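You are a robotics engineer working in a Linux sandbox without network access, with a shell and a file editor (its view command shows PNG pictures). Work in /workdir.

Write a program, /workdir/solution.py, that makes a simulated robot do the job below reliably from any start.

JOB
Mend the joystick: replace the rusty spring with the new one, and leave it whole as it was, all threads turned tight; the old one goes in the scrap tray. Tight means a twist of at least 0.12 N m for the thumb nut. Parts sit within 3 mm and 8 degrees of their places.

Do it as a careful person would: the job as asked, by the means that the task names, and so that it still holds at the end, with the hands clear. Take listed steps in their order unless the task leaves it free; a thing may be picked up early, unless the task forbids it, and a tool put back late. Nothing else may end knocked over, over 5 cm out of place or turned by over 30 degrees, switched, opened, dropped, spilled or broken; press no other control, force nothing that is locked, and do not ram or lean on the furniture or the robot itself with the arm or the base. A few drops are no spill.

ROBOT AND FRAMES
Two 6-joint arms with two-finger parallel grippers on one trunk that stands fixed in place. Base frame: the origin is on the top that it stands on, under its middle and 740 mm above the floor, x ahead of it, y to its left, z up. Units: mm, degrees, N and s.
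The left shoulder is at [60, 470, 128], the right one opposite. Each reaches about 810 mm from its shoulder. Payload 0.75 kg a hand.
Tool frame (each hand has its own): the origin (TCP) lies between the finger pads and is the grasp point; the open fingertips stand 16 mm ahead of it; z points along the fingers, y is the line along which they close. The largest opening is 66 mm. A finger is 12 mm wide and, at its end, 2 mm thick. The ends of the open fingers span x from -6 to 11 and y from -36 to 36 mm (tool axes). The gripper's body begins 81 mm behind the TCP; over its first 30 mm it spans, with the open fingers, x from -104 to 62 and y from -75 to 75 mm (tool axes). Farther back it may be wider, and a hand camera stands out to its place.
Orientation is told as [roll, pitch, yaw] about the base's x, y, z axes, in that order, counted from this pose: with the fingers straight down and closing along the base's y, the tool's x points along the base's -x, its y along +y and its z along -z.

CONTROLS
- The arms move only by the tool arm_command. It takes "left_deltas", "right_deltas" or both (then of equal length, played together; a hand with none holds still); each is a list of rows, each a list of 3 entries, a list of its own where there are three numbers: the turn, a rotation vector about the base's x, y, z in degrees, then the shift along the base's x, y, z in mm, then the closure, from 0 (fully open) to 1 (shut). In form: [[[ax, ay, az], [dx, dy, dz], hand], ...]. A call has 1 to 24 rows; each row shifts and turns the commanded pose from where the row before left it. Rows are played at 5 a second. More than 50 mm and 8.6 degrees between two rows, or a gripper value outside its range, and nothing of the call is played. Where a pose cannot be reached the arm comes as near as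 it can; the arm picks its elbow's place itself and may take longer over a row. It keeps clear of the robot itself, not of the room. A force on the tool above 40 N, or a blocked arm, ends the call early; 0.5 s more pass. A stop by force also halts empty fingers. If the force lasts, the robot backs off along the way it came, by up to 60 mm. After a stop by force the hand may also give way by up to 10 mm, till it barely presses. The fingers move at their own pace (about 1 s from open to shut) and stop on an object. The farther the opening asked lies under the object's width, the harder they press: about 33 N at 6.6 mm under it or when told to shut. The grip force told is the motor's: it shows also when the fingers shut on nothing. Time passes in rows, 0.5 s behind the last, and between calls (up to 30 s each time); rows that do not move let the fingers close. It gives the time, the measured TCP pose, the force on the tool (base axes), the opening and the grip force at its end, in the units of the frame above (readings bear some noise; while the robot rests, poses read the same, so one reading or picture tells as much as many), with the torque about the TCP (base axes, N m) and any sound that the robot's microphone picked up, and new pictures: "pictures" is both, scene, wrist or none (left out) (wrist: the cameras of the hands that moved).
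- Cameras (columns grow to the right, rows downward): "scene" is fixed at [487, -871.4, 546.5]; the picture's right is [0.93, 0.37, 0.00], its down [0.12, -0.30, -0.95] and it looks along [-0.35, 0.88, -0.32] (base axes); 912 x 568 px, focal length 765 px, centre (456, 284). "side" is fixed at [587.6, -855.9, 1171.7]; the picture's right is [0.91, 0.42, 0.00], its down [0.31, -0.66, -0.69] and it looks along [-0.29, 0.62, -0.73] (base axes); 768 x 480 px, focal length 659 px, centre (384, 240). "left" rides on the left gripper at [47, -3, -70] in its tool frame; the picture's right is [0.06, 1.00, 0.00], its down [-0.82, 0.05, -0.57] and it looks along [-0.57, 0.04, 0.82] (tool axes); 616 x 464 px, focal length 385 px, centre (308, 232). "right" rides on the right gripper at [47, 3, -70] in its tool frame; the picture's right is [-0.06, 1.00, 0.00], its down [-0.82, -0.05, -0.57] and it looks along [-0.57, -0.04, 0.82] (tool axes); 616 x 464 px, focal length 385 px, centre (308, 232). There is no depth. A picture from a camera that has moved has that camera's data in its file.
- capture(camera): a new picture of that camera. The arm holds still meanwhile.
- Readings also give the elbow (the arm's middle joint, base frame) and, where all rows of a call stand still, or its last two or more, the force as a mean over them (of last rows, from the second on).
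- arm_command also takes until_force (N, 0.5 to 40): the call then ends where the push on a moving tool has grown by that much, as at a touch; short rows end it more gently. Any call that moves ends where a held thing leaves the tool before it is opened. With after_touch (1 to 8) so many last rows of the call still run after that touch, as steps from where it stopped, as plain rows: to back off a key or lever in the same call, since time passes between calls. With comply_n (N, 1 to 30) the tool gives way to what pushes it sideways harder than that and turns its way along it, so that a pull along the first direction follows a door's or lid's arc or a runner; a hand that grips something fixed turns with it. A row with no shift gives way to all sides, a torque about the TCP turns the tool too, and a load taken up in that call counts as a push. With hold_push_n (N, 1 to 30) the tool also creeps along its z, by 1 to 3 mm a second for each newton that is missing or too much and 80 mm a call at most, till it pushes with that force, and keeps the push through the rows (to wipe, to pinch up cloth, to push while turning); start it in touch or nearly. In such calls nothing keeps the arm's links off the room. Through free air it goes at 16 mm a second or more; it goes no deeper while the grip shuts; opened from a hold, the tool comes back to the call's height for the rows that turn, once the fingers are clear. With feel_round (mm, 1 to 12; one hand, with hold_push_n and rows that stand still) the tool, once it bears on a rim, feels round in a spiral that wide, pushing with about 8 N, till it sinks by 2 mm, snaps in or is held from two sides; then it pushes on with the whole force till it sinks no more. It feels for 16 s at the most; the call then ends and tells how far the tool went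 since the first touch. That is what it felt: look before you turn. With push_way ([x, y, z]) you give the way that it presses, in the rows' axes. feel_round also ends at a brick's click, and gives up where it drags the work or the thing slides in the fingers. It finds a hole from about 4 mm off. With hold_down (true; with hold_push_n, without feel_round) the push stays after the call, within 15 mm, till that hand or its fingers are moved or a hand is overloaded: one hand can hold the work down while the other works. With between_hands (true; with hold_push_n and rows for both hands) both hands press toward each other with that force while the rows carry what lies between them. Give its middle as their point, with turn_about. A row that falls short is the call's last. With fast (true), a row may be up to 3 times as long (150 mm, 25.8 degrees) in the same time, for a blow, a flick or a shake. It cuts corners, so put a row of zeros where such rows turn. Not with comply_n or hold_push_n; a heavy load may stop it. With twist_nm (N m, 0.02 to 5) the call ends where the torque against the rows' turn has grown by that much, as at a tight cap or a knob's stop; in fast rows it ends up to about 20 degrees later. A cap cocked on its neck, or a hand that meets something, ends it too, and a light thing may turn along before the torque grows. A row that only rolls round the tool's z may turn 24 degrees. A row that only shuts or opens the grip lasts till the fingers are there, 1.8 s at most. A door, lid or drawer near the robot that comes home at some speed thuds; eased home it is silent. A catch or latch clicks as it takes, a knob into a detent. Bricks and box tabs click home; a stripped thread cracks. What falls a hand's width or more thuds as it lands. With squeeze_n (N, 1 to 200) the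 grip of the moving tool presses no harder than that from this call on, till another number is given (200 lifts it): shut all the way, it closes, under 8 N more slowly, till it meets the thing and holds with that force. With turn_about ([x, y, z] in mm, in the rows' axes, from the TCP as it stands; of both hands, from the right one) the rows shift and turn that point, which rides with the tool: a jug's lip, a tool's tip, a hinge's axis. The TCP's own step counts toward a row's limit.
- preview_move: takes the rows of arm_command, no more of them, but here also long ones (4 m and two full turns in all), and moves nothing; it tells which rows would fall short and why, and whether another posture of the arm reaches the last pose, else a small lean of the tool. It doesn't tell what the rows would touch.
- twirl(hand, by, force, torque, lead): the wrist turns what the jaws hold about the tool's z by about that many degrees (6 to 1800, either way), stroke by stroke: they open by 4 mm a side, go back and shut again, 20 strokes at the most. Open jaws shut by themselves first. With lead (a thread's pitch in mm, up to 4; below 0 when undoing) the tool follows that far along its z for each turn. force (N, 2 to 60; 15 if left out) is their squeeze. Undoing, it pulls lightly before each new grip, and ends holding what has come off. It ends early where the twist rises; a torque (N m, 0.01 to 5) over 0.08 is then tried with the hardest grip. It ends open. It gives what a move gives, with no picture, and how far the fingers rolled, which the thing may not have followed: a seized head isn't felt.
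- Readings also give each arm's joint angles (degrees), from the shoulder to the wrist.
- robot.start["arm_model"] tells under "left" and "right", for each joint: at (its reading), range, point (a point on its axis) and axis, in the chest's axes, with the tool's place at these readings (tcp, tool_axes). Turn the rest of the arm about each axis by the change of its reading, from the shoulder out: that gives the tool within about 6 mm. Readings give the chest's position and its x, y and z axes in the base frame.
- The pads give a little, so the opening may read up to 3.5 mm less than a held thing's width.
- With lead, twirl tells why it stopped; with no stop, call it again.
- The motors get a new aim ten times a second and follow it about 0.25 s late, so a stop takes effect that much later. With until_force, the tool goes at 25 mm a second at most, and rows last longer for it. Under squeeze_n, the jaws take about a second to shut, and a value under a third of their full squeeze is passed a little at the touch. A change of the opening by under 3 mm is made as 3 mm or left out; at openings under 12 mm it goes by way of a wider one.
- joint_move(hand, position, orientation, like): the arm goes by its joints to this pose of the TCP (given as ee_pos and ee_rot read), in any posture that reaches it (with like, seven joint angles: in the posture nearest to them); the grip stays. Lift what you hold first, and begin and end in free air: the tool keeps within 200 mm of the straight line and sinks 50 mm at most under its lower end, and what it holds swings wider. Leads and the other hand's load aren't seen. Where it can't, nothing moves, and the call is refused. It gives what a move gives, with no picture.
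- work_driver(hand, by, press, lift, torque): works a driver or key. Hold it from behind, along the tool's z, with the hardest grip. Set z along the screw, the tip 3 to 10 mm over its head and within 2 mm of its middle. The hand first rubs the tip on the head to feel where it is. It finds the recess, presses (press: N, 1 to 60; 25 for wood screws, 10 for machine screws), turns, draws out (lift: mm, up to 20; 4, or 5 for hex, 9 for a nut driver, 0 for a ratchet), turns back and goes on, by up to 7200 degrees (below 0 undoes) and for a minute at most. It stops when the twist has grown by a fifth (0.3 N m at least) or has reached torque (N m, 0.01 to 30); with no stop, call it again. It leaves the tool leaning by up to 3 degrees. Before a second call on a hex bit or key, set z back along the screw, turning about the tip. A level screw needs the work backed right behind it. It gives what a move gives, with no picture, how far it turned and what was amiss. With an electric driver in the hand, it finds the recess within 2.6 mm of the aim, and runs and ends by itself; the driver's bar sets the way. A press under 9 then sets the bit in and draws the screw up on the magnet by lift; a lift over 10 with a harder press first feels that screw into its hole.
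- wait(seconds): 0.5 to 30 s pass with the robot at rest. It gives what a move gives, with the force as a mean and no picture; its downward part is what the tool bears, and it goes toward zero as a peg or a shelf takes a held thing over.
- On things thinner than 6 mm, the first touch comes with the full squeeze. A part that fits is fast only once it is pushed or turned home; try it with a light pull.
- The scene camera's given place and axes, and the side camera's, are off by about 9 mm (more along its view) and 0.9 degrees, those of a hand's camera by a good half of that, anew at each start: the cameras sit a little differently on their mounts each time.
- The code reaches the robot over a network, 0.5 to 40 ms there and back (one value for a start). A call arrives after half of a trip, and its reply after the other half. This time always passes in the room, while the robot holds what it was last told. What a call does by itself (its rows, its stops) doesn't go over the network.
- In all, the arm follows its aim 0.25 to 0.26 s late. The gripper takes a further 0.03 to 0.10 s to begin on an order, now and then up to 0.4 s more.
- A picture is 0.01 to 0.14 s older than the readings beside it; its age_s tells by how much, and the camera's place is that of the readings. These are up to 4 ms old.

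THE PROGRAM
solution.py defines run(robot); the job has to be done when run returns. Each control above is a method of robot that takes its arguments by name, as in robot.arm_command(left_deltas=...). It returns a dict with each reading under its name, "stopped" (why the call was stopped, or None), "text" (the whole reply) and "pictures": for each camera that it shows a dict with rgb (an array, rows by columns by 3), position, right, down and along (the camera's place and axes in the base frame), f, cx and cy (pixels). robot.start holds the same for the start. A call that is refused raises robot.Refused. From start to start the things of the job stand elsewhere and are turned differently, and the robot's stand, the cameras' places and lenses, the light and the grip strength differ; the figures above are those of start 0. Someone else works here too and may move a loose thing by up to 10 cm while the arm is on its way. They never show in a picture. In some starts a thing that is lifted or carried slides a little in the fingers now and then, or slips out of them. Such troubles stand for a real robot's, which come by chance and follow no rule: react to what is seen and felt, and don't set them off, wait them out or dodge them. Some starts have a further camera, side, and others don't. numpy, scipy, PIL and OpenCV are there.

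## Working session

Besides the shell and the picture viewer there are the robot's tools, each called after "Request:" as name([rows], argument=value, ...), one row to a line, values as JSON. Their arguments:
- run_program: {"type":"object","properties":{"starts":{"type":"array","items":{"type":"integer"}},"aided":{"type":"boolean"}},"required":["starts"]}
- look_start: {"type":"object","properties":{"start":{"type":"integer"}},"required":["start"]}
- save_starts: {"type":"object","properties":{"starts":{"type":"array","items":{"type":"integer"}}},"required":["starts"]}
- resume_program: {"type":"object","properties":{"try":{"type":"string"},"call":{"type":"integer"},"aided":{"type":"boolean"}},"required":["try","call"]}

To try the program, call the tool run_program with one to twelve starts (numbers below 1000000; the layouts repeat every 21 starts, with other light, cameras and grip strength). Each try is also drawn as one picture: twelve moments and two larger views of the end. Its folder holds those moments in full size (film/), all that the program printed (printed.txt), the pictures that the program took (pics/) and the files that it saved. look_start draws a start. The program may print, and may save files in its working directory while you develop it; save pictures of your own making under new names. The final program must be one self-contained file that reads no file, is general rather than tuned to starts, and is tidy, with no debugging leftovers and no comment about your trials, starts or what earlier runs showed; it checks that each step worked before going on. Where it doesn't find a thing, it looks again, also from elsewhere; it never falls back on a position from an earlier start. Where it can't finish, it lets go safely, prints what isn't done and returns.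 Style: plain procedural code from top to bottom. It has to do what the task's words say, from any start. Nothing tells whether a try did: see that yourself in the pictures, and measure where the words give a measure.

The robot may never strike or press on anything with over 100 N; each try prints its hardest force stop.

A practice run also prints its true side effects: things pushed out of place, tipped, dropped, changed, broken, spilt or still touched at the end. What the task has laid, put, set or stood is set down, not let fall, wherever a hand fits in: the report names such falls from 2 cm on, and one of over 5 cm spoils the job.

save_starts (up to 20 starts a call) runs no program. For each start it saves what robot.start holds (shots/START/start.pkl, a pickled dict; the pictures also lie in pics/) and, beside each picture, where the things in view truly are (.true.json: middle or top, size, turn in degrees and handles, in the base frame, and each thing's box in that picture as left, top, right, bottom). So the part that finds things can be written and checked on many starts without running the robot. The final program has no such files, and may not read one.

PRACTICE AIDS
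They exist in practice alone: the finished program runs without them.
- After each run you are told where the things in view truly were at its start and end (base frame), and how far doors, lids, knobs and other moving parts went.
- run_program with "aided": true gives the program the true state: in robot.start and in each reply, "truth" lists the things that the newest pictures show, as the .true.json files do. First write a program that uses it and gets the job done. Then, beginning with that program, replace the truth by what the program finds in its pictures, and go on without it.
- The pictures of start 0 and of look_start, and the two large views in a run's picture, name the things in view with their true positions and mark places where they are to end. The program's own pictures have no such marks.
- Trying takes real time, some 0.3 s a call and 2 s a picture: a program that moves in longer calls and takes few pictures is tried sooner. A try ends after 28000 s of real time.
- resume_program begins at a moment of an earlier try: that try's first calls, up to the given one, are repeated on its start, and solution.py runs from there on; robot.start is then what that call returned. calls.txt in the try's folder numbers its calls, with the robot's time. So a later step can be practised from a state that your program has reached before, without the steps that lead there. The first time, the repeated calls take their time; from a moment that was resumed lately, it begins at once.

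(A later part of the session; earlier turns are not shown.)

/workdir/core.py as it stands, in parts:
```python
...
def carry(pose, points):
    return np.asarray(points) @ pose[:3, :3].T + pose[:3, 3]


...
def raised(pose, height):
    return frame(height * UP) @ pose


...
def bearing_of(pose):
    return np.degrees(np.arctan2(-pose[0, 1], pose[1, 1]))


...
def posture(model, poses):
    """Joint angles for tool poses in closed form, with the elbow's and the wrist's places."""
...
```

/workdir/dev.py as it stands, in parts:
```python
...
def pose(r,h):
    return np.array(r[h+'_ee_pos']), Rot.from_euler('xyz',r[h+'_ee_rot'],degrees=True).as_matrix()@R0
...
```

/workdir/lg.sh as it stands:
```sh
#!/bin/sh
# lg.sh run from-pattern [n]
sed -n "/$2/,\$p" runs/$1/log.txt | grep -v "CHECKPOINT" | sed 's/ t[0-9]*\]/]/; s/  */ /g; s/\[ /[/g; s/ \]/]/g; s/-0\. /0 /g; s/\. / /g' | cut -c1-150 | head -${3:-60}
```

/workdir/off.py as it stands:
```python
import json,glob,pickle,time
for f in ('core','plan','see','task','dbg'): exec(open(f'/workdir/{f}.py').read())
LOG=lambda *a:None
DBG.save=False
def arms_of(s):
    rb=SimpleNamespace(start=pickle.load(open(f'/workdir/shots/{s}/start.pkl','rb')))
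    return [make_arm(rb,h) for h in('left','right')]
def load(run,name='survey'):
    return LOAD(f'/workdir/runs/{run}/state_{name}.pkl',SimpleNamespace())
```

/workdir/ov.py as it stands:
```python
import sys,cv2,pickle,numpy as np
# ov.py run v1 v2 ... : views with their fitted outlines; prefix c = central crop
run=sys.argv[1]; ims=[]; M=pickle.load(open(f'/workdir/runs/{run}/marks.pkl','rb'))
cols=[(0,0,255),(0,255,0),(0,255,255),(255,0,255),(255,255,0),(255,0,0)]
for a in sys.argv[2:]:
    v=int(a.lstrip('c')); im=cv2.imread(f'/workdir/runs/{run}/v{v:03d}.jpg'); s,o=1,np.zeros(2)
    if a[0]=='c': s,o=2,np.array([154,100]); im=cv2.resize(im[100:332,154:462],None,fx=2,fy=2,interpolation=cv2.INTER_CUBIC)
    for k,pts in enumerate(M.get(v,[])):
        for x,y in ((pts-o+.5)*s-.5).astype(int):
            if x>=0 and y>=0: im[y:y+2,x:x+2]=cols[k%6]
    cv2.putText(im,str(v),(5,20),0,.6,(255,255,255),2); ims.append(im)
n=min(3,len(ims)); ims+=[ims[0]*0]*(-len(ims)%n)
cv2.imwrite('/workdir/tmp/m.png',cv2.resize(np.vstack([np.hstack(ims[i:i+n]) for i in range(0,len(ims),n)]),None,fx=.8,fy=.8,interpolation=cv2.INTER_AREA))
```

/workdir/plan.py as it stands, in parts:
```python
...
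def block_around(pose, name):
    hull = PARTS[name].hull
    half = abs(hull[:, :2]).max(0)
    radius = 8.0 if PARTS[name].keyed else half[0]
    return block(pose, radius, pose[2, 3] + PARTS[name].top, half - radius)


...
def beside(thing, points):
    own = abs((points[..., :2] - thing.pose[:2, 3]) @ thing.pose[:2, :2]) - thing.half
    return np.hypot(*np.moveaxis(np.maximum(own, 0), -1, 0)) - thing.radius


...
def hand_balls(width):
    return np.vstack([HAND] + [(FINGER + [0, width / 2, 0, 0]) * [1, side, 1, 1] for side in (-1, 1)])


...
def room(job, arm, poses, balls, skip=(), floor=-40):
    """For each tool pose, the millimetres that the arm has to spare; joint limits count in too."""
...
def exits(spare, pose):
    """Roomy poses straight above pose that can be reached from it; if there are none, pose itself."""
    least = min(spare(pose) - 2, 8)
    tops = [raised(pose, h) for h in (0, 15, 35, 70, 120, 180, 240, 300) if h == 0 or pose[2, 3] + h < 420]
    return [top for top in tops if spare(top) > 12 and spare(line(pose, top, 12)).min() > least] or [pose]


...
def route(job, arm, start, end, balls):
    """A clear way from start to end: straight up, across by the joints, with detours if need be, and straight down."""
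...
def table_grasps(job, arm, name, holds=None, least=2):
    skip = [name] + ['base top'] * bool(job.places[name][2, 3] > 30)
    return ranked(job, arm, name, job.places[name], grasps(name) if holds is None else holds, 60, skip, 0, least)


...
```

Request:
run_program(starts=[28,50,55,51,53,48], aided=true)

```text
start 28: the program ran to its end; ended at 2187 s after 1670 calls; force stops 0; side effects: none; picture: runs/042_start28/film.png
truly, at the start (base frame, mm): new spring middle [143.0, 226.0, 15.0], turned 92.0 degrees; spring cup middle [150.0, 100.0, 88.0], turned -90.0 degrees; spacer collar middle [150.0, 100.0, 104.0], turned -90.0 degrees; hand rest middle [150.0, 100.0, 120.0], turned -90.0 degrees; rubber grip middle [150.0, 100.0, 158.0], turned -90.0 degrees; stick head middle [148.0, 100.0, 204.0], turned -90.0 degrees; thumb nut middle [150.0, 100.0, 229.0], turned -90.0 degrees; end cap middle [150.0, 100.0, 246.0], turned -90.0 degrees; rusty spring middle [150.0, 100.0, 65.0], turned -90.0 degrees; scrap top [80.0, -200.0, 4.0], turned -90.0 degrees; joystick leaflet middle [390.0, 277.0, 133.0], turned -89.0 degrees; pliers middle [453.0, -443.0, 8.0], turned -75.0 degrees; torch middle [600.0, -400.0, 22.0], turned -100.0 degrees; joystick base middle [150.0, 100.0, 123.0], turned -90.0 degrees
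truly, at the end (base frame, mm): new spring middle [150.0, 102.0, 65.0], turned -108.0 degrees; spring cup middle [150.0, 101.0, 88.0], turned 150.0 degrees; spacer collar middle [150.0, 100.0, 104.0], turned 48.0 degrees; hand rest middle [228.0, -141.0, 8.0], turned -20.0 degrees; rubber grip middle [10.0, 130.0, 30.0], turned -140.0 degrees; stick head middle [100.0, -65.0, 16.0], turned -160.0 degrees; end cap middle [12.0, 218.0, 8.0], turned -103.0 degrees; rusty spring middle [76.0, -201.0, 19.0], turned 140.0 degrees; scrap top [76.0, -202.0, 4.0], turned -90.0 degrees; joystick leaflet middle [390.0, 277.0, 133.0], turned -89.0 degrees; pliers middle [453.0, -443.0, 8.0], turned -75.0 degrees
new spring [171. 308.] cramped 126; cup [ 189. -190.] direct 90; collar [ 391. -228.] direct 107; rest [ 208. -176.] cramped FAILED Trouble('the rest could not be picked up') 1664
[l c1209 v145 t1701] TROUBLE the rest could not be picked up
[l c1300 v157 t1805] TROUBLE the rest could not be picked up
[l c1396 v169 t1904] TROUBLE the rest could not be picked up
[l c1481 v181 t1991] TROUBLE the rest could not be picked up
[l c1572 v193 t2082] TROUBLE the rest could not be picked up
[l c1664 v205 t2176] TROUBLE the rest could not be picked up

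start 50: the program ran to its end; ended at 2078 s after 1583 calls; force stops 0; side effects: none; picture: runs/042_start50/film.png
truly, at the start (base frame, mm): new spring middle [21.0, 267.0, 15.0], turned -41.0 degrees; spring cup middle [150.0, 100.0, 88.0], turned -90.0 degrees; spacer collar middle [150.0, 100.0, 104.0], turned -90.0 degrees; hand rest middle [150.0, 100.0, 120.0], turned -90.0 degrees; rubber grip middle [150.0, 100.0, 158.0], turned -90.0 degrees; stick head middle [148.0, 100.0, 204.0], turned -90.0 degrees; thumb nut middle [150.0, 100.0, 229.0], turned -90.0 degrees; end cap middle [150.0, 100.0, 246.0], turned -90.0 degrees; rusty spring middle [150.0, 100.0, 65.0], turned -90.0 degrees; scrap top [80.0, -200.0, 4.0], turned -90.0 degrees; joystick leaflet middle [370.0, 342.0, 133.0], turned -83.0 degrees; pliers middle [453.0, -443.0, 8.0], turned -75.0 degrees; torch middle [600.0, -400.0, 22.0], turned -100.0 degrees
truly, at the end (base frame, mm): new spring middle [149.0, 100.0, 65.0], turned -40.0 degrees; spring cup middle [150.0, 101.0, 88.0], turned -6.0 degrees; spacer collar middle [150.0, 101.0, 104.0], turned -92.0 degrees; hand rest middle [239.0, -56.0, 8.0], turned -120.0 degrees; rubber grip middle [112.0, -37.0, 30.0], turned -141.0 degrees; stick head middle [115.0, 249.0, 16.0], turned -20.0 degrees; thumb nut middle [186.0, 268.0, 8.0], turned 162.0 degrees; end cap middle [8.0, 163.0, 8.0], turned -168.0 degrees; rusty spring middle [68.0, -199.0, 19.0], turned -43.0 degrees; scrap top [80.0, -200.0, 4.0], turned -90.0 degrees; joystick leaflet middle [370.0, 342.0, 133.0], turned -83.0 degrees; pliers middle [453.0, -443.0, 8.0], turned -75.0 degrees
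new spring [ 94. 304.] cramped 111; cup [200. -43.] direct 85; collar [462. -37.] direct 94; rest [ 402. -193.] cramped FAILED Trouble('the rest could not be picked up') 1576
[l c315 v43 t405] TROUBLE the head slipped out of the fingers
[l c315 v43 t405] SLIPPED head [151.7 100.6 259. ] width 0.0
[l c1105 v130 t1531] TROUBLE the rest slipped out of the fingers
[r c1105 v130 t1557] SLIPPED rest [237.7 -51.9 45.7] width 0.0
[l c1225 v146 t1682] TROUBLE the rest could not be picked up
[l c1313 v158 t1769] TROUBLE the rest could not be picked up
[l c1400 v170 t1860] TROUBLE the rest could not be picked up
[l c1491 v182 t1953] TROUBLE the rest could not be picked up
[l c1576 v194 t2038] TROUBLE the rest could not be picked up

start 55: the program ran to its end; ended at 797 s after 601 calls; force stops 0; side effects: none; picture: runs/042_start55/film.png
truly, at the start (base frame, mm): new spring middle [25.0, 151.0, 15.0], turned 126.0 degrees; spring cup middle [150.0, 50.0, 88.0], turned -90.0 degrees; spacer collar middle [150.0, 50.0, 104.0], turned -90.0 degrees; hand rest middle [150.0, 50.0, 120.0], turned -90.0 degrees; rubber grip middle [150.0, 50.0, 158.0], turned -90.0 degrees; stick head middle [148.0, 50.0, 204.0], turned -90.0 degrees; thumb nut middle [150.0, 50.0, 229.0], turned -90.0 degrees; end cap middle [150.0, 50.0, 246.0], turned -90.0 degrees; rusty spring middle [150.0, 50.0, 65.0], turned -90.0 degrees; scrap top [80.0, -250.0, 4.0], turned -90.0 degrees; pliers middle [453.0, -493.0, 8.0], turned -75.0 degrees; joystick base middle [150.0, 50.0, 123.0], turned -90.0 degrees; joystick leaflet middle [380.0, 416.0, 133.0], turned -92.0 degrees; torch middle [600.0, -450.0, 22.0], turned -100.0 degrees; scrap tray middle [80.0, -250.0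, 13.0], turned -90.0 degrees
truly, at the end (base frame, mm): new spring middle [25.0, 89.0, 15.0], turned -132.0 degrees; spring cup middle [349.0, 151.0, 8.0], turned 141.0 degrees; spacer collar middle [337.0, -68.0, 8.0], turned -18.0 degrees; hand rest middle [457.0, 79.0, 8.0], turned 101.0 degrees; rubber grip middle [79.0, 202.0, 30.0], turned -179.0 degrees; stick head middle [206.0, 292.0, 16.0], turned 120.0 degrees; thumb nut middle [5.0, 236.0, 8.0], turned 97.0 degrees; end cap middle [149.0, 237.0, 8.0], turned -81.0 degrees; rusty spring middle [79.0, -249.0, 19.0], turned -61.0 degrees; scrap top [80.0, -250.0, 4.0], turned -90.0 degrees; joystick base middle [151.0, 53.0, 123.0], turned -89.0 degrees; scrap tray middle [80.0, -250.0, 13.0], turned -90.0 degrees; pliers middle [453.0, -493.0, 8.0], turned -75.0 degrees
FAILED Refused('row 9 steps farther than a row can; nothing moved') 598

start 51: the program ran to its end; ended at 2354 s after 1669 calls; force stops 0; side effects: none; picture: runs/042_start51/film.png
truly, at the start (base frame, mm): new spring middle [265.0, -185.0, 15.0], turned 167.0 degrees; spring cup middle [150.0, 100.0, 88.0], turned 90.0 degrees; spacer collar middle [150.0, 100.0, 104.0], turned 90.0 degrees; hand rest middle [150.0, 100.0, 120.0], turned 90.0 degrees; rubber grip middle [150.0, 100.0, 158.0], turned 90.0 degrees; stick head middle [152.0, 100.0, 204.0], turned 90.0 degrees; thumb nut middle [150.0, 100.0, 229.0], turned 90.0 degrees; end cap middle [150.0, 100.0, 246.0], turned 90.0 degrees; rusty spring middle [150.0, 100.0, 65.0], turned 90.0 degrees; scrap top [220.0, 400.0, 4.0], turned 90.0 degrees; scrap tray middle [220.0, 400.0, 13.0], turned 90.0 degrees; joystick base middle [150.0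, 100.0, 123.0], turned 90.0 degrees
truly, at the end (base frame, mm): new spring middle [150.0, 102.0, 65.0], turned -35.0 degrees; spring cup middle [149.0, 104.0, 88.0], turned -40.0 degrees; spacer collar middle [150.0, 104.0, 104.0], turned -75.0 degrees; hand rest middle [150.0, 104.0, 120.0], turned 90.0 degrees; rubber grip middle [149.0, 104.0, 158.0], turned 91.0 degrees; stick head middle [151.0, 104.0, 204.0], turned 90.0 degrees; thumb nut middle [150.0, 104.0, 229.0], turned 174.0 degrees; end cap middle [150.0, 104.0, 246.0], turned 92.0 degrees; rusty spring middle [220.0, 402.0, 19.0], turned 91.0 degrees; scrap top [220.0, 400.0, 4.0], turned 90.0 degrees; scrap tray middle [220.0, 400.0, 13.0], turned 90.0 degrees
new spring [ 194. -139.] direct 129; cup [-60. 125.] direct 87; collar [110. 230.] cramped 107; rest [-41. 238.] cramped 105; grip [356. 239.] direct 74; head [137. 276.] direct 73; nut [249. 119.] cramped 200; cap [364.  96.] direct 93; 
done True 1665
[l c1380 v174 t1960] FAILED closing on nut width 0.0 miss [-0.6 0. 0.1 0.2 -0.1 -0.2] F [-2. 1.2 -3.1]

start 53: the program ran to its end; ended at 2737 s after 1950 calls; force stops 0; side effects: none; picture: runs/042_start53/film.png
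truly, at the start (base frame, mm): new spring middle [139.0, 313.0, 15.0], turned 41.0 degrees; spring cup middle [150.0, 100.0, 88.0], turned -90.0 degrees; spacer collar middle [150.0, 100.0, 104.0], turned -90.0 degrees; hand rest middle [150.0, 100.0, 120.0], turned -90.0 degrees; rubber grip middle [150.0, 100.0, 158.0], turned -90.0 degrees; stick head middle [148.0, 100.0, 204.0], turned -90.0 degrees; thumb nut middle [150.0, 100.0, 229.0], turned -90.0 degrees; end cap middle [150.0, 100.0, 246.0], turned -90.0 degrees; rusty spring middle [150.0, 100.0, 65.0], turned -90.0 degrees; scrap top [80.0, -200.0, 4.0], turned -90.0 degrees; pliers middle [453.0, -443.0, 8.0], turned -75.0 degrees; joystick leaflet middle [416.0, 468.0, 133.0], turned -99.0 degrees; torch middle [600.0, -400.0, 22.0], turned -100.0 degrees
truly, at the end (base frame, mm): new spring middle [150.0, 106.0, 65.0], turned 32.0 degrees; spring cup middle [149.0, 106.0, 88.0], turned -113.0 degrees; spacer collar middle [149.0, 106.0, 104.0], turned -53.0 degrees; hand rest middle [150.0, 106.0, 120.0], turned -91.0 degrees; rubber grip middle [150.0, 106.0, 158.0], turned 89.0 degrees; stick head middle [148.0, 106.0, 204.0], turned -89.0 degrees; thumb nut middle [150.0, 106.0, 229.0], turned -100.0 degrees; end cap middle [150.0, 106.0, 246.0], turned -74.0 degrees; rusty spring middle [80.0, -200.0, 19.0], turned -41.0 degrees; scrap top [80.0, -200.0, 4.0], turned -90.0 degrees; joystick leaflet middle [416.0, 468.0, 133.0], turned -99.0 degrees; pliers middle [453.0, -443.0, 8.0], turned -75.0 degrees
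new spring [171. 246.] direct 96; cup [349. 117.] cramped 112; collar [-49. 305.] direct 80; rest [358.  22.] cramped 112; grip [246. -10.] direct 134; head [124. 313.] cramped 114; nut [354.  51.] direct 158; cap [351.  36.] direct 77; 
done True 1946
[l c1134 v140 t1505] TROUBLE the grip has fallen over
[l c1515 v186 t2082] FAILED closing on nut width 7.0 miss [ 0.4 -0.1 -0.1 0.2 -0.1 0.4] F [ 0.2 -0.3 8.4]
[l c1554 v191 t2144] TROUBLE the nut has fallen over

start 48: the program ran to its end; ended at 2382 s after 1653 calls; force stops 0; side effects: none; picture: runs/042_start48/film.png
truly, at the start (base frame, mm): new spring middle [78.0, 340.0, 15.0], turned 112.0 degrees; spring cup middle [150.0, 150.0, 88.0], turned -90.0 degrees; spacer collar middle [150.0, 150.0, 104.0], turned -90.0 degrees; hand rest middle [150.0, 150.0, 120.0], turned -90.0 degrees; rubber grip middle [150.0, 150.0, 158.0], turned -90.0 degrees; stick head middle [148.0, 150.0, 204.0], turned -90.0 degrees; thumb nut middle [150.0, 150.0, 229.0], turned -90.0 degrees; end cap middle [150.0, 150.0, 246.0], turned -90.0 degrees; rusty spring middle [150.0, 150.0, 65.0], turned -90.0 degrees; scrap top [80.0, -150.0, 4.0], turned -90.0 degrees; joystick leaflet middle [480.0, 362.0, 133.0], turned -105.0 degrees; pliers middle [453.0, -393.0, 8.0], turned -75.0 degrees; joystick base middle [150.0, 150.0, 123.0], turned -90.0 degrees; torch middle [600.0, -350.0, 22.0], turned -100.0 degrees
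truly, at the end (base frame, mm): new spring middle [145.0, 163.0, 65.0], turned 70.0 degrees; spring cup middle [144.0, 163.0, 88.0], turned -172.0 degrees; spacer collar middle [145.0, 163.0, 104.0], turned -149.0 degrees; hand rest middle [145.0, 163.0, 120.0], turned -93.0 degrees; rubber grip middle [145.0, 163.0, 158.0], turned 87.0 degrees; stick head middle [143.0, 163.0, 204.0], turned -94.0 degrees; thumb nut middle [145.0, 163.0, 229.0], turned 114.0 degrees; end cap middle [145.0, 163.0, 246.0], turned -34.0 degrees; rusty spring middle [80.0, -144.0, 19.0], turned 15.0 degrees; scrap top [79.0, -143.0, 4.0], turned -90.0 degrees; joystick leaflet middle [480.0, 362.0, 133.0], turned -105.0 degrees; pliers middle [453.0, -393.0, 8.0], turned -75.0 degrees
new spring [330. 413.] direct 78; cup [102. 332.] cramped 99; collar [137. -46.] cramped 132; rest [518.  53.] direct 74; grip [169. -90.] cramped 113; head [ -4. 324.] cramped 118; nut [ 18. 255.] direct 146; no pick cap; 40; 
done True 1649
[l c897 v116 t1257] TROUBLE the collar slipped out of the fingers
[l c897 v116 t1257] SLIPPED collar [222.4 307.5 100.2] width 0.0
[l c1543 v197 t2255] FAILED closing on cap width 0.0 miss [-0.2 -0.2 0.3 -0. 0.1 0.1] F [ 0. -0.4 5.9]
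[l c1561 v199 t2272] FAILED closing on cap width 0.0 miss [-0.8 -0.4 -0.4 -0.2 -0.1 -0. ] F [-2.4 4. 2. ]
[l c1575 v200 t2287] FAILED closing on cap width 0.0 miss [ 0.5 0.7 0.4 0.1 -0.1 0.1] F [-1.1 1.1 4.9]
[l c1591 v201 t2304] FAILED closing on cap width 0.0 miss [ 0. -0.2 -0.2 0.2 0.1 0.1] F [-0.9 0.5 5.2]
```

```bash
cd /workdir; tail -32 runs/042_start55/log.txt | cut -c1-160; sh lg.sh 042_start53 "===== inject grip" 60 | grep -v "no route" | head -24
```

```text
Traceback (most recent call last):
  File "solution.py", line 1853, in run
    SAY(job.arms[0], '===== inject', name); persist(job, inject, name)
                                            ~~~~~~~^^^^^^^^^^^^^^^^^^^
  File "solution.py", line 1723, in persist
    return step(job, name)
  File "solution.py", line 1838, in inject
    go_home(job, arm)
    ~~~~~~~^^^^^^^^^^
  File "solution.py", line 689, in go_home
    if arm.away and not any(travel(job, arm, overlook(arm, x, 420)) for x in (300, 260, 340)):
                        ~~~^^^^^^^^^^^^^^^^^^^^^^^^^^^^^^^^^^^^^^^^^^^^^^^^^^^^^^^^^^^^^^^^^^
  File "solution.py", line 689, in <genexpr>
    if arm.away and not any(travel(job, arm, overlook(arm, x, 420)) for x in (300, 260, 340)):
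                            ~~~~~~^^^^^^^^^^^^^^^^^^^^^^^^^^^^^^^^^
  File "solution.py", line 718, in travel
    miss = follow(arm, piece)
  File "solution.py", line 462, in follow
    command(arm, list(gap(np.array(aims[1:]), np.array(aims[:-1]))) + [np.zeros(6)] * rest, **options)
    ~~~~~~~^^^^^^^^^^^^^^^^^^^^^^^^^^^^^^^^^^^^^^^^^^^^^^^^^^^^^^^^^^^^^^^^^^^^^^^^^^^^^^^^^^^^^^^^^^^
  File "solution.py", line 419, in command
    stopped = note(arm, arm.robot.arm_command(**as_rows(arm, batch), **options))['stopped']
                        ~~~~~~~~~~~~~~~~~~~~~^^^^^^^^^^^^^^^^^^^^^^^^^^^^^^^^^^
  File "solution.py", line 1794, in g
    r = f(*a, **k); s.n += 1
Refused: row 9 steps farther than a row can; nothing moved
CHECKPOINT failed call 598
[l c1099 v135] ===== inject grip
[l c1099 v135] INJECT move grip [114 -38 0.] [181.9 -48.5 0.] 0 cramped
[l c1106 v136] spot grip [0.01, 0.11] [-18.3 -6.1 -0.1 0 0 0.7]
[l c1134 v140] examine grip [78.2 -77.9 0.] [138, 139, 140] {'up': [(-113, -90), (-125, 139)], 'on side 1': [(-16, -90)], 'on side 2': [(134, -90)]}
[l c1134 v140] TROUBLE the grip has fallen over
[r c1142 v141] spot grip on side 2 [0.87, 0.86] [0.6 -0.3 -3.2 -0.1 0.2 0.2]
[r c1147 v141] closed on grip on side 2 width 35.7 miss [0 -0.2 0.6 0.1 -0.2 -0.] F [1.1 0.4 -0.1]
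[r c1149 v142] hold grip on side 2 [0.42, 0.7] [-1.9 0.8 -1.1 -0.2 -0.2 -0.]
[r c1155 v143] hold grip [0.59, 0.58] [0.1 0 0 -0.1 0 0.]
[r c1158 v143] set down grip [0.1 -0.1 0.6 0 -0.3 0.1] F [-2.2 -6.1 6.1]
[r c1164 v144] spot grip [0.98, 0.96] [0.1 -1.9 -0.1 0.2 0.1 0.8]
[l c1183 v147] examine grip [258.2 -74 0.] [145, 146, 147] {'up': [(157, -20)], 'on side 1': [(-87, 21), (-109, -100)], 'on side 2': [(-107, -1)]}
[l c1183 v147] INJECT move grip [257.5 -73.6 0.] [246.3 -8.8 0.] 23 direct
[l c1195 v148] spot grip [0.95, 0.96] [-2 -2.4 -0.8 0.2 -0.3 -0.1]
[l c1204 v148] closed on grip width 28.3 miss [-0.5 0.4 0 0 0 -0.] F [-1.1 5.7 0.7]
[l c1206 v149] hold grip [0.99, 0.98] [-0.1 -1.3 0.2 0.3 0.6 0.1]
[l c1213 v149] set down grip [0 -0.8 -0.1 -0.3 -0.1 -0.1] F [0.6 -0.9 4.3]
[l c1219 v150] spot grip [0.93, 0.93] [-0.5 -0.8 -1 0.1 -0.1 0.2]
[l c1225 v150] ===== install grip
[l c1235 v151] spot grip [0.0, 0.0] [0 0 0 0 0 -0.]
[l c1266 v155] examine grip [240.5 -11.3 0.] [153, 154, 155] {'up': [(161, 5)], 'on side 1': [(-93, -72), (-108, 44)], 'on side 2': [(-83, 2)]}
[l c1266 v155] hunted grip [-13.6 67 0 0 0 24.8]
[l c1278 v156] spot grip [0.84, 0.83] [0.5 -1.1 -1.9 0 0 -1.]
[l c1286 v156] closed on grip width 28.3 miss [-1 -1.1 0.2 -0.3 0.2 0.1] F [1.4 -1.2 0.2]
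```

```bash
cd /workdir && sh lg.sh 042_start28 "===== install rest" 60 | head -30; grep -h "set down\|closed on" runs/042_start48/log.txt | sed 's/  */ /g' | cut -c1-140 | sed -n '15,60p'
```

```text
[l c1072 v128] ===== install rest
[l c1073 v128] no route to [293.7 -190.2 66.1] 90 room [74.6 33.4]
[l c1075 v128] no route to [293.7 -190.2 66.1] 90 room [74.6 33.4]
[r c1083 v129] spot rest [0.0, 0.0] [0 0 0 0 0 -0.]
[r c1091 v130] no route to [231.1 -129 90.] -117 room [116.6 -69.4]
[l c1109 v133] examine rest [206.8 -177.4 0.] [131, 132, 133] {'up': [(170, -180)], 'on side 1': [(-121, -90)], 'on side 2': [(-84, -90)]}
[r c1109 v133] hunted rest [-85 22.1 0 0 0 0.3]
[r c1116 v134] spot rest [0.93, 0.93] [-0.5 0.4 -0.9 -0.2 -0.1 0.1]
[r c1121 v134] closed on rest width 54.7 miss [0.2 0.6 1 0.2 0 -0.] F [-3.3 -4 0.7]
[r c1123 v135] hold rest [0.95, 0.95] [-0.1 0.2 -0.6 0.4 0 0.]
[r c1128 v136] hold rest [0.99, 0.99] [0 -0.1 -0.2 -0.5 0 -0.2]
[r c1130 v136] set down rest [-0.5 0.2 -0.4 0 -0.3 0.1] F [2.1 1.1 4.8]
[r c1136 v137] spot rest [0.96, 0.96] [-0.8 -0.3 -0.8 -0.1 -0.2 0.2]
[l c1139 v137] no route to [258.5 -73.2 70.] -30 room [74.7 7.7]
[l c1139 v137] no route to [255 -71.2 70.] 150 room [74.7 6.7]
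[r c1144 v138] spot rest [0.94, 0.94] [-0.8 0.1 -0.9 -0.2 0.1 0.2]
[r c1148 v138] closed on rest width 54.7 miss [-0.2 0 0 -0.1 0.3 -0.1] F [-1 -2.2 3.4]
[r c1150 v139] hold rest [0.88, 0.88] [-0.1 -0.1 -0.7 -0.3 -0.2 0.1]
[r c1154 v140] hold rest [0.94, 0.94] [0 -0.2 0 -0.1 0.1 -0.1]
[r c1158 v140] set down rest [0.6 0.9 -0.5 0.2 0 -0.2] F [-0.3 -0.9 6.2]
[r c1164 v141] spot rest [0.89, 0.89] [0.2 -0.4 -0.8 -0.1 0 0.1]
[l c1167 v141] no route to [242.5 -54.5 70.] -30 room [74.8 16.1]
[l c1183 v142] spot rest [0.9, 0.9] [0.1 -0.9 -1 -0.2 0 -0.1]
[l c1193 v142] closed on rest width 54.7 miss [0.7 -0.5 1 -0.4 -0.2 0.1] F [-0.1 -1.9 -0.1]
[l c1195 v143] hold rest [0.9, 0.9] [0.1 -0.1 -1.1 -0.5 0.2 -0.1]
[l c1201 v144] hold rest [0.88, 0.91] [0 0 0 0.1 0 0.2]
[l c1204 v144] set down rest [0.1 0.3 -1.1 -0.2 0 0.4] F [0.1 0.7 10.4]
[l c1209 v145] spot rest [0.9, 0.89] [-0.1 1.5 -1.4 0.1 -0.3 0.2]
[l c1209 v145] TROUBLE the rest could not be picked up
[l c1216 v146] spot rest [0.93, 0.92] [-1.9 -0.8 -1.6 0 0.2 0.]
[l c488 v67 t644] set down cup [ 0.1 -0.1 -0.8 -0.1 0.1 0.1] F [0.4 1.8 8.8]
[r c521 v70 t692] closed on old spring width 28.4 miss [-0.4 0.4 1.8 0.1 0.1 0.1] F [0. 5.3 0.2]
[r c549 v72 t735] set down old spring [-0. 2.6 3. 0.6 0. -0.2] F [ 3.2 -2.4 34.5]
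[l c570 v74 t763] closed on new spring width 28.8 miss [-0.4 0.4 1.1 -0.2 0.2 0.1] F [-1.2 -0.7 4.1]
[l c578 v75 t775] set down new spring [ 0.2 -0.4 -0.1 -0.2 -0.1 0.2] F [-2.4 1.6 10.6]
[l c629 v82 t849] closed on new spring width 28.4 miss [ 0.7 0.1 0.7 0. 0.1 -0.1] F [-1. 0.2 2.2]
[l c675 v89 t917] closed on cup width 36.4 miss [ 0.3 0.1 0.6 -0.1 -0.2 -0.2] F [ 1.4 -2.9 3.7]
[l c684 v90 t932] set down cup [ 0.1 -0.3 -0.6 -0.3 -0.1 -0. ] F [0.2 0. 6. ]
[l c736 v97 t1012] closed on cup width 36.4 miss [-0.4 -0.6 0.5 0.2 -0. -0.4] F [0.6 1.1 1. ]
[l c745 v99 t1027] set down cup [ 0.1 0.2 -0.8 0.2 -0.3 0.1] F [1.5 2.7 9.2]
[l c761 v101 t1051] closed on cup width 36.4 miss [0.2 0.3 0.6 0.3 0.2 0.2] F [ 1. -2.2 2.6]
[l c808 v107 t1114] closed on collar width 26.6 miss [ 0.3 -0.4 1. -0.4 -0.4 0. ] F [-3.9 9. 0.2]
[l c818 v108 t1131] set down collar [-0.4 -0.5 1.2 0. 0.1 0.1] F [ 0.5 -3.6 2. ]
[l c890 v115 t1243] closed on collar width 26.3 miss [ 0.9 -0.2 0.1 0.2 -0.2 0.3] F [-1.4 5.5 1.7]
[l c934 v121 t1311] closed on collar width 26.3 miss [ 0.4 0.5 -0. 0.1 0.1 0. ] F [ 2.9 -0.8 2.6]
[l c975 v126 t1366] closed on rest width 54.7 miss [-0.4 0.2 -0.5 0.1 0.2 -0.2] F [ 1.1 -1.9 4.7]
[l c982 v127 t1374] set down rest [ 0.6 -0. -0. 0. -0.3 -0.1] F [-0.2 0.9 2.8]
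[l c1036 v133 t1469] closed on rest width 54.7 miss [ 0.6 0.3 2.4 0.1 -0.3 0.1] F [ 6.2 -8.3 0. ]
[l c1077 v139 t1523] closed on grip width 35.6 miss [ 0.5 -0.8 0.1 -0.1 -0.1 -0.1] F [-1.8 5.9 1.5]
[l c1085 v140 t1534] set down grip [-0.4 0.3 -0.2 -0.1 0. 0.1] F [-0.1 -0.3 4.7]
[l c1154 v147 t1645] closed on grip width 28.4 miss [-0.4 -0.7 0.4 -0.1 0. -0.4] F [-0.5 3.7 -0.1]
[l c1166 v149 t1662] set down grip [ 2.2 0.3 0.3 -0. -0.4 0.2] F [0.8 1. 2.4]
[l c1180 v151 t1678] closed on grip width 28.4 miss [ 0.3 0.1 -0. -0.1 -0. 0.1] F [ 1.4 -3. 7. ]
[l c1219 v157 t1725] closed on head width 42.8 miss [-0.1 -0.4 0.7 -0. -0.1 0.2] F [-2.9 -1.7 1.9]
[l c1227 v158 t1736] set down head [-0.1 0.4 -0.7 0.3 0.2 -0.1] F [ 0.8 -0.3 8.7]
[l c1286 v165 t1856] closed on head width 46.8 miss [-0.2 0.3 0.1 -0. 0.3 0. ] F [0.6 1.5 3.1]
[l c1297 v167 t1876] set down head [ 0.5 -1.3 -1.1 -0.3 -0. 0.2] F [0.5 0.9 6.7]
[l c1316 v169 t1906] closed on head width 42.8 miss [-0.4 -0.2 0.5 -0. 0.1 -0.1] F [-3. 0.7 4.2]
[l c1369 v177 t1974] closed on nut width 19.4 miss [ 0.2 0.4 -0. 0. 0. 0.2] F [-0.7 -0.6 -0.3]
[l c1376 v178 t1982] set down nut [ 0.2 1.6 0. 0.2 -0.1 -0.2] F [ 0.1 6.6 17.8]
[l c1435 v185 t2089] closed on nut width 19.4 miss [ 0. -0.5 -0.1 0. 0.1 0.2] F [-0.4 0.2 2.1]
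[l c1616 v203 t2337] closed on cap width 16.6 miss [-0.3 0.7 1. 0.2 -0. -0.1] F [ 2.1 -2.3 0. ]
```

```bash
cd /workdir && cat > tmp/d2.py <<'E'
exec(open('/workdir/off.py').read())
job=load('042_start28','install_rest'); arm=job.arms[0]
print({k:v[:2,3].round() for k,v in job.places.items()}, arm.pose[:3,3], arm.angles, arm.width)
for h in table_grasps(job,arm,'rest'):
    t=raised(job.places['rest']@h,50); balls=hand_balls(66)
    spare=lambda p:room(job,arm,p,balls,floor=-5)
    col=np.array([raised(t,x) for x in (0,15,35,70,120,180,240,300)])
    print(spare(col)); print(posture(arm.model,col)[0]); print([e[2,3] for e in exits(spare,t)],[e[2,3] for e in exits(spare,arm.pose)])
    t0=time.time(); r=route(job,arm,arm.pose,t,balls); print(r is None,time.time()-t0)
    a,e,w=posture(arm.model,t); print('elbow',e,'wrist',w)
E
python3 tmp/d2.py; grep -n "rest" runs/042_start28/log.txt | sed 's/  */ /g' | cut -c1-140 | head -16; grep -c "no route" runs/041*/log.txt
```

```text
{'joystick': array([144.,  98.]), 'tray': array([  76., -202.]), 'cap': array([  6., 213.]), 'nut': array([188., 271.]), 'head': array([ 96., -71.]), 'grip': array([  6., 126.]), 'old spring': array([  76., -202.]), 'rest': array([ 294., -199.])} [298.6 421.4 368. ] [-12.9 -28.   96.3  29.   98.6 115.7] 48.3
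[  33.4   33.3   33.6   36.3 -276.3 -276.3 -276.3 -276.3]
[[ 65.8  53.2  46.5  25.5  41.9 142.4]
 [ 65.8  52.5  45.   24.5  43.9 143.7]
 [ 65.8  51.7  42.5  23.2  46.9 145.5]
 [ 65.8  51.5  36.3  21.1  52.8 148.7]
 [ 65.8  59.3  11.2  17.9  69.1 155.3]
 [ 65.8  54.2  11.2  17.4  74.  157. ]
 [ 65.8  49.4  11.2  17.1  78.6 158.4]
 [ 65.8  45.   11.2  16.8  82.7 159.7]]
[np.float64(66.07967277611671), np.float64(81.07967277611671), np.float64(101.07967277611671), np.float64(136.0796727761167)] [np.float64(367.9865532167335), np.float64(382.9865532167335), np.float64(402.9865532167335)]
True 3.1746509075164795
elbow [173.1 218.3 260. ] wrist [294.3 -51.5 209.8]
131:[l c368 v50 t466] ===== remove rest
132:CHECKPOINT remove_rest call 368
135:[l c385 v52 t488] closed on rest width 54.7 miss [-0. -0.4 -0.4 0.4 -0. -0.2] F [-0.3 0.9 2.7]
140:[l c391 v53 t492] hold rest [0.71, 0.72] [-0.1 -0.2 -1.6 0.1 -0.1 -0. ]
148:[l c406 v54 t521] hold rest [0.99, 0.99] [0.1 0.1 0. 0. 0. 0.2]
149:[l c409 v54 t525] set down rest [-0.6 -1. -0.9 -0.3 -0.2 -0.3] F [ 0.6 -3.7 4.3]
150:[l c415 v55 t531] spot rest [0.85, 0.86] [ 0.2 0.4 -2.1 0.2 -0.1 -0.3]
346:[l c1038 v125 t1368] ===== inject rest
347:[r c1038 v125 t1449] INJECT move rest [ 293.6 -198.7 0. ] [ 208.1 -175.7 0. ] 0 cramped
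348:[r c1045 v126 t1460] spot rest [0.8, 0.8] [ 0.1 0.9 -1.1 0. 0. 0.1]
349:[r c1051 v126 t1467] closed on rest width 54.7 miss [-0.3 -0.3 0.7 -0.2 0.4 0.1] F [1.8 3.2 2.3]
350:[r c1053 v127 t1469] hold rest [0.98, 0.98] [-0.1 0.1 -0.5 0.3 0. 0. ]
351:[r c1060 v127 t1477] set down rest [-0.2 -0.3 3.9 0.3 -0.1 0.4] F [-0.2 1.8 15.1]
352:[r c1066 v128 t1483] spot rest [0.9, 0.91] [ 0.5 0.1 -2. -0. -0. 0.1]
353:[l c1072 v128 t1368] ===== install rest
354:CHECKPOINT install_rest call 1072
runs/041_start25/log.txt:2
runs/041_start28/log.txt:2
runs/041_start42/log.txt:7
runs/041_start44/log.txt:4
runs/041_start45/log.txt:4
runs/041_start48/log.txt:3
runs/041_start50/log.txt:56
runs/041_start51/log.txt:2
runs/041_start53/log.txt:2
runs/041_start54/log.txt:2
runs/041_start55/log.txt:2
runs/041_start56/log.txt:5
```

```bash
cd /workdir && cat > tmp/d3.py <<'E'
exec(open('/workdir/off.py').read())
run='042_start53'
job=load(run,'install_newspring'); L=pickle.load(open(f'/workdir/runs/{run}/log.pkl','rb'))
print({k:v[:2,3].round() for k,v in job.places.items()})
b=block_around(job.places['grip'],'grip'); A={a.hand:a for a in job.arms}
def d(p): return np.hypot(np.maximum(beside(b,p),0),np.maximum(p[...,2]-60,0))
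for c in L:
    if 470<c['time_s']<1480:
        a=A[c['hand']]; balls=hand_balls(c[a.hand+'_gripper_width']); p=carry(c['pose'],balls[:,:3]); x=d(p)-balls[:,3]
        _,e,w=posture(a.model,c['pose']); f=d(w+(e-w)*np.linspace(0,1,11)[:,None]).min()-34
        if min(x.min(),f)<45: print(a.hand,round(c['time_s']),c['pose'][:3,3].round(),round(bearing_of(c['pose'])),'ball',x.argmin(),x.min().round(),'fore',f.round(),c[a.hand+'_ft_force'],[l for l in c['text'].split('\n') if 'heard' in l])
E
python3 tmp/d3.py | head -50; grep "heard\|=====" runs/042_start53/log.txt | sed 's/  */ /g' | cut -c1-120 | head -24
```

```text
{'joystick': array([149., 102.]), 'tray': array([  82., -201.]), 'cap': array([311.,  75.]), 'nut': array([204., 251.]), 'head': array([222., 324.]), 'grip': array([114., -38.]), 'rest': array([294., -36.]), 'collar': array([  6., 308.]), 'cup': array([294., 181.]), 'old spring': array([  81., -201.]), 'new spring': array([137., 312.])}
left 470 [113. -36.  62.] -50 ball 10 -5.0 fore 168.0 [-1.0, 12.2, -0.8] []
left 471 [113. -39.  62.] -50 ball 15 -6.0 fore 168.0 [-0.7, 12.7, -3.0] []
left 472 [114. -39.  57.] -50 ball 15 -6.0 fore 162.0 [0.6, -5.6, 5.5] []
left 473 [114. -39.  57.] -50 ball 15 -6.0 fore 162.0 [-0.5, -4.5, 2.5] []
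left 474 [114. -38.  57.] -50 ball 10 6.0 fore 162.0 [-0.6, 4.4, 0.9] []
left 477 [115. -37. 102.] -50 ball 9 26.0 fore 208.0 [-0.5, -0.5, -5.4] []
left 478 [115. -39. 106.] -50 ball 14 31.0 fore 212.0 [0.5, 0.9, -4.7] []
left 478 [115. -39. 106.] -50 ball 14 31.0 fore 212.0 [-0.2, 0.1, -4.4] []
left 480 [115. -39. 107.] -50 ball 14 34.0 fore 213.0 [1.2, -4.7, -3.2] []
[l c129 v23 t123] ===== make_room new spring
[l c129 v23 t123] ===== remove cap
[l c164 v25 t208] !! ['heard: pop'] [151.1 93.2 268.9] [-0.9 1.4 -4.9]
[l c182 v28 t228] ===== remove nut
[l c292 v40 t376] ===== remove head
[l c333 v45 t426] ===== remove grip
[l c374 v50 t478] ===== remove rest
[l c416 v55 t529] ===== remove collar
[l c461 v60 t585] ===== remove cup
[l c501 v65 t636] ===== remove old spring
[l c555 v70 t649] ===== inject new spring
[l c598 v73 t773] ===== install new spring
[l c694 v85 t917] ===== inject cup
[l c725 v88 t961] ===== install cup
[l c837 v103 t1118] ===== inject collar
[l c869 v106 t1161] ===== install collar
[l c949 v117 t1277] ===== inject rest
[l c987 v120 t1328] ===== install rest
[l c1099 v135 t1478] ===== inject grip
[l c1225 v150 t1671] ===== install grip
[l c1359 v166 t1852] ===== inject head
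[l c1391 v169 t1900] ===== install head
[l c1505 v185 t2067] ===== inject nut
[l c1674 v205 t2331] ===== install nut
```

```bash
cd /workdir && cat > tmp/d4.py <<'E'
exec(open('/workdir/off.py').read())
run='042_start53'
job=load(run,'install_newspring'); L=pickle.load(open(f'/workdir/runs/{run}/log.pkl','rb'))
for c in L:
    if 478<c['time_s']<500: print(c['hand'],round(c['time_s']),c['pose'][:3,3].round(),round(bearing_of(c['pose'])),c[c['hand']+'_ft_force'],c[c['hand']+'_gripper_width'])
E
python3 tmp/d4.py; ls runs/042_start53/film; python3 ov.py 042_start53 50 51 56 66 69 136
```

```text
left 478 [115. -39. 106.] -50 [-0.2, 0.1, -4.4] 53.9
left 480 [115. -39. 107.] -50 [1.2, -4.7, -3.2] 66.1
left 482 [ 56.  35. 307.] -32 [-1.4, 0.7, -5.1] 66.1
left 484 [161. 101. 290.] 1 [4.7, -8.4, 3.4] 66.1
left 486 [158. 101. 293.] 0 [-1.3, 1.9, -3.0] 66.1
left 486 [157. 101. 287.] 0 [7.3, -10.5, 5.0] 66.1
left 489 [157. 103. 156.] 0 [0.9, -1.3, 3.1] 66.1
left 490 [156. 103. 152.] 0 [-5.2, 8.4, -1.9] 66.1
left 491 [158. 100. 136.] 0 [1.2, -2.4, 3.9] 66.1
left 492 [157. 101. 135.] 0 [2.7, -6.7, -0.6] 66.1
left 494 [157. 102. 128.] 0 [0.8, -2.1, 4.5] 66.1
left 495 [157. 101. 127.] 0 [1.4, -4.8, 5.0] 54.9
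left 496 [157. 101. 130.] 0 [-1.1, 0.4, -3.2] 54.9
left 497 [157. 101. 130.] 0 [-1.0, -2.0, -5.9] 54.9
left 498 [157. 101. 132.] 0 [-0.4, -2.6, -6.9] 54.9
left 499 [157. 101. 135.] 0 [0.1, -2.6, -7.3] 54.9
left 500 [157. 101. 135.] 0 [-0.3, -2.2, -6.9] 54.9
00_0s.png
01_73s.png
02_154s.png
03_239s.png
04_460s.png
05_702s.png
06_968s.png
07_1322s.png
08_1803s.png
09_2107s.png
10_2459s.png
11_2737s.png
```

View /workdir/tmp/m.png

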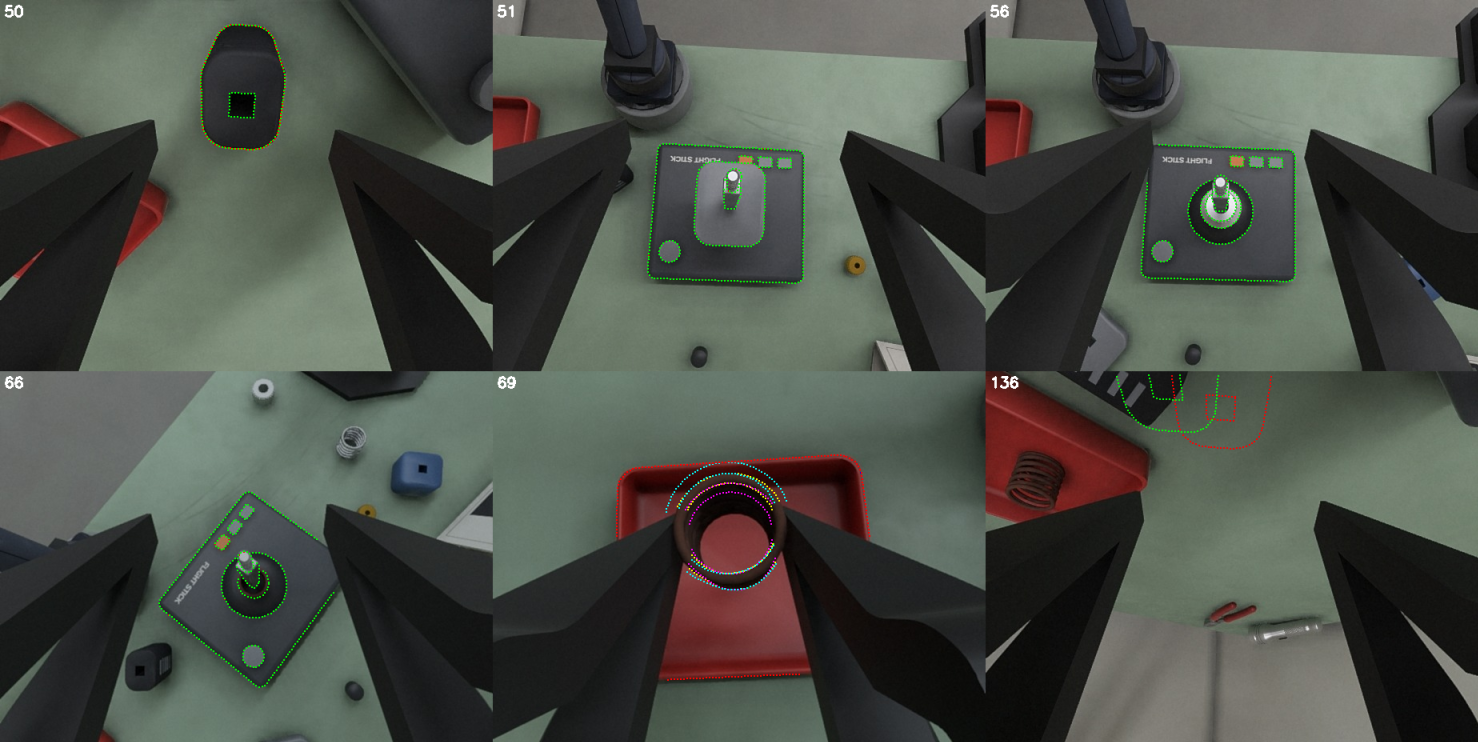

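```bash
cd /workdir && python3 - <<'E'
import cv2,numpy as np
R='runs/042_start53/'
ims=[]
for v in (138,139,140,145,146,147):
    im=cv2.imread(R+'v%03d.jpg'%v)[110:310,190:430]; im=(255*(im/255.)**0.6).astype(np.uint8); ims.append(cv2.resize(im,None,fx=2,fy=2,interpolation=cv2.INTER_CUBIC))
a=np.vstack([np.hstack(ims[:3]),np.hstack(ims[3:])])
f=[cv2.imread(R+'film/'+n) for n in ('05_702s.png','06_968s.png','07_1322s.png')]
print(f[0].shape)
b=np.hstack([cv2.resize(x,(480,int(480*x.shape[0]/x.shape[1])),interpolation=cv2.INTER_AREA) for x in f])
cv2.imwrite('tmp/m.png',np.vstack([a,b]))
E
```

```text
(400, 640, 3)
```

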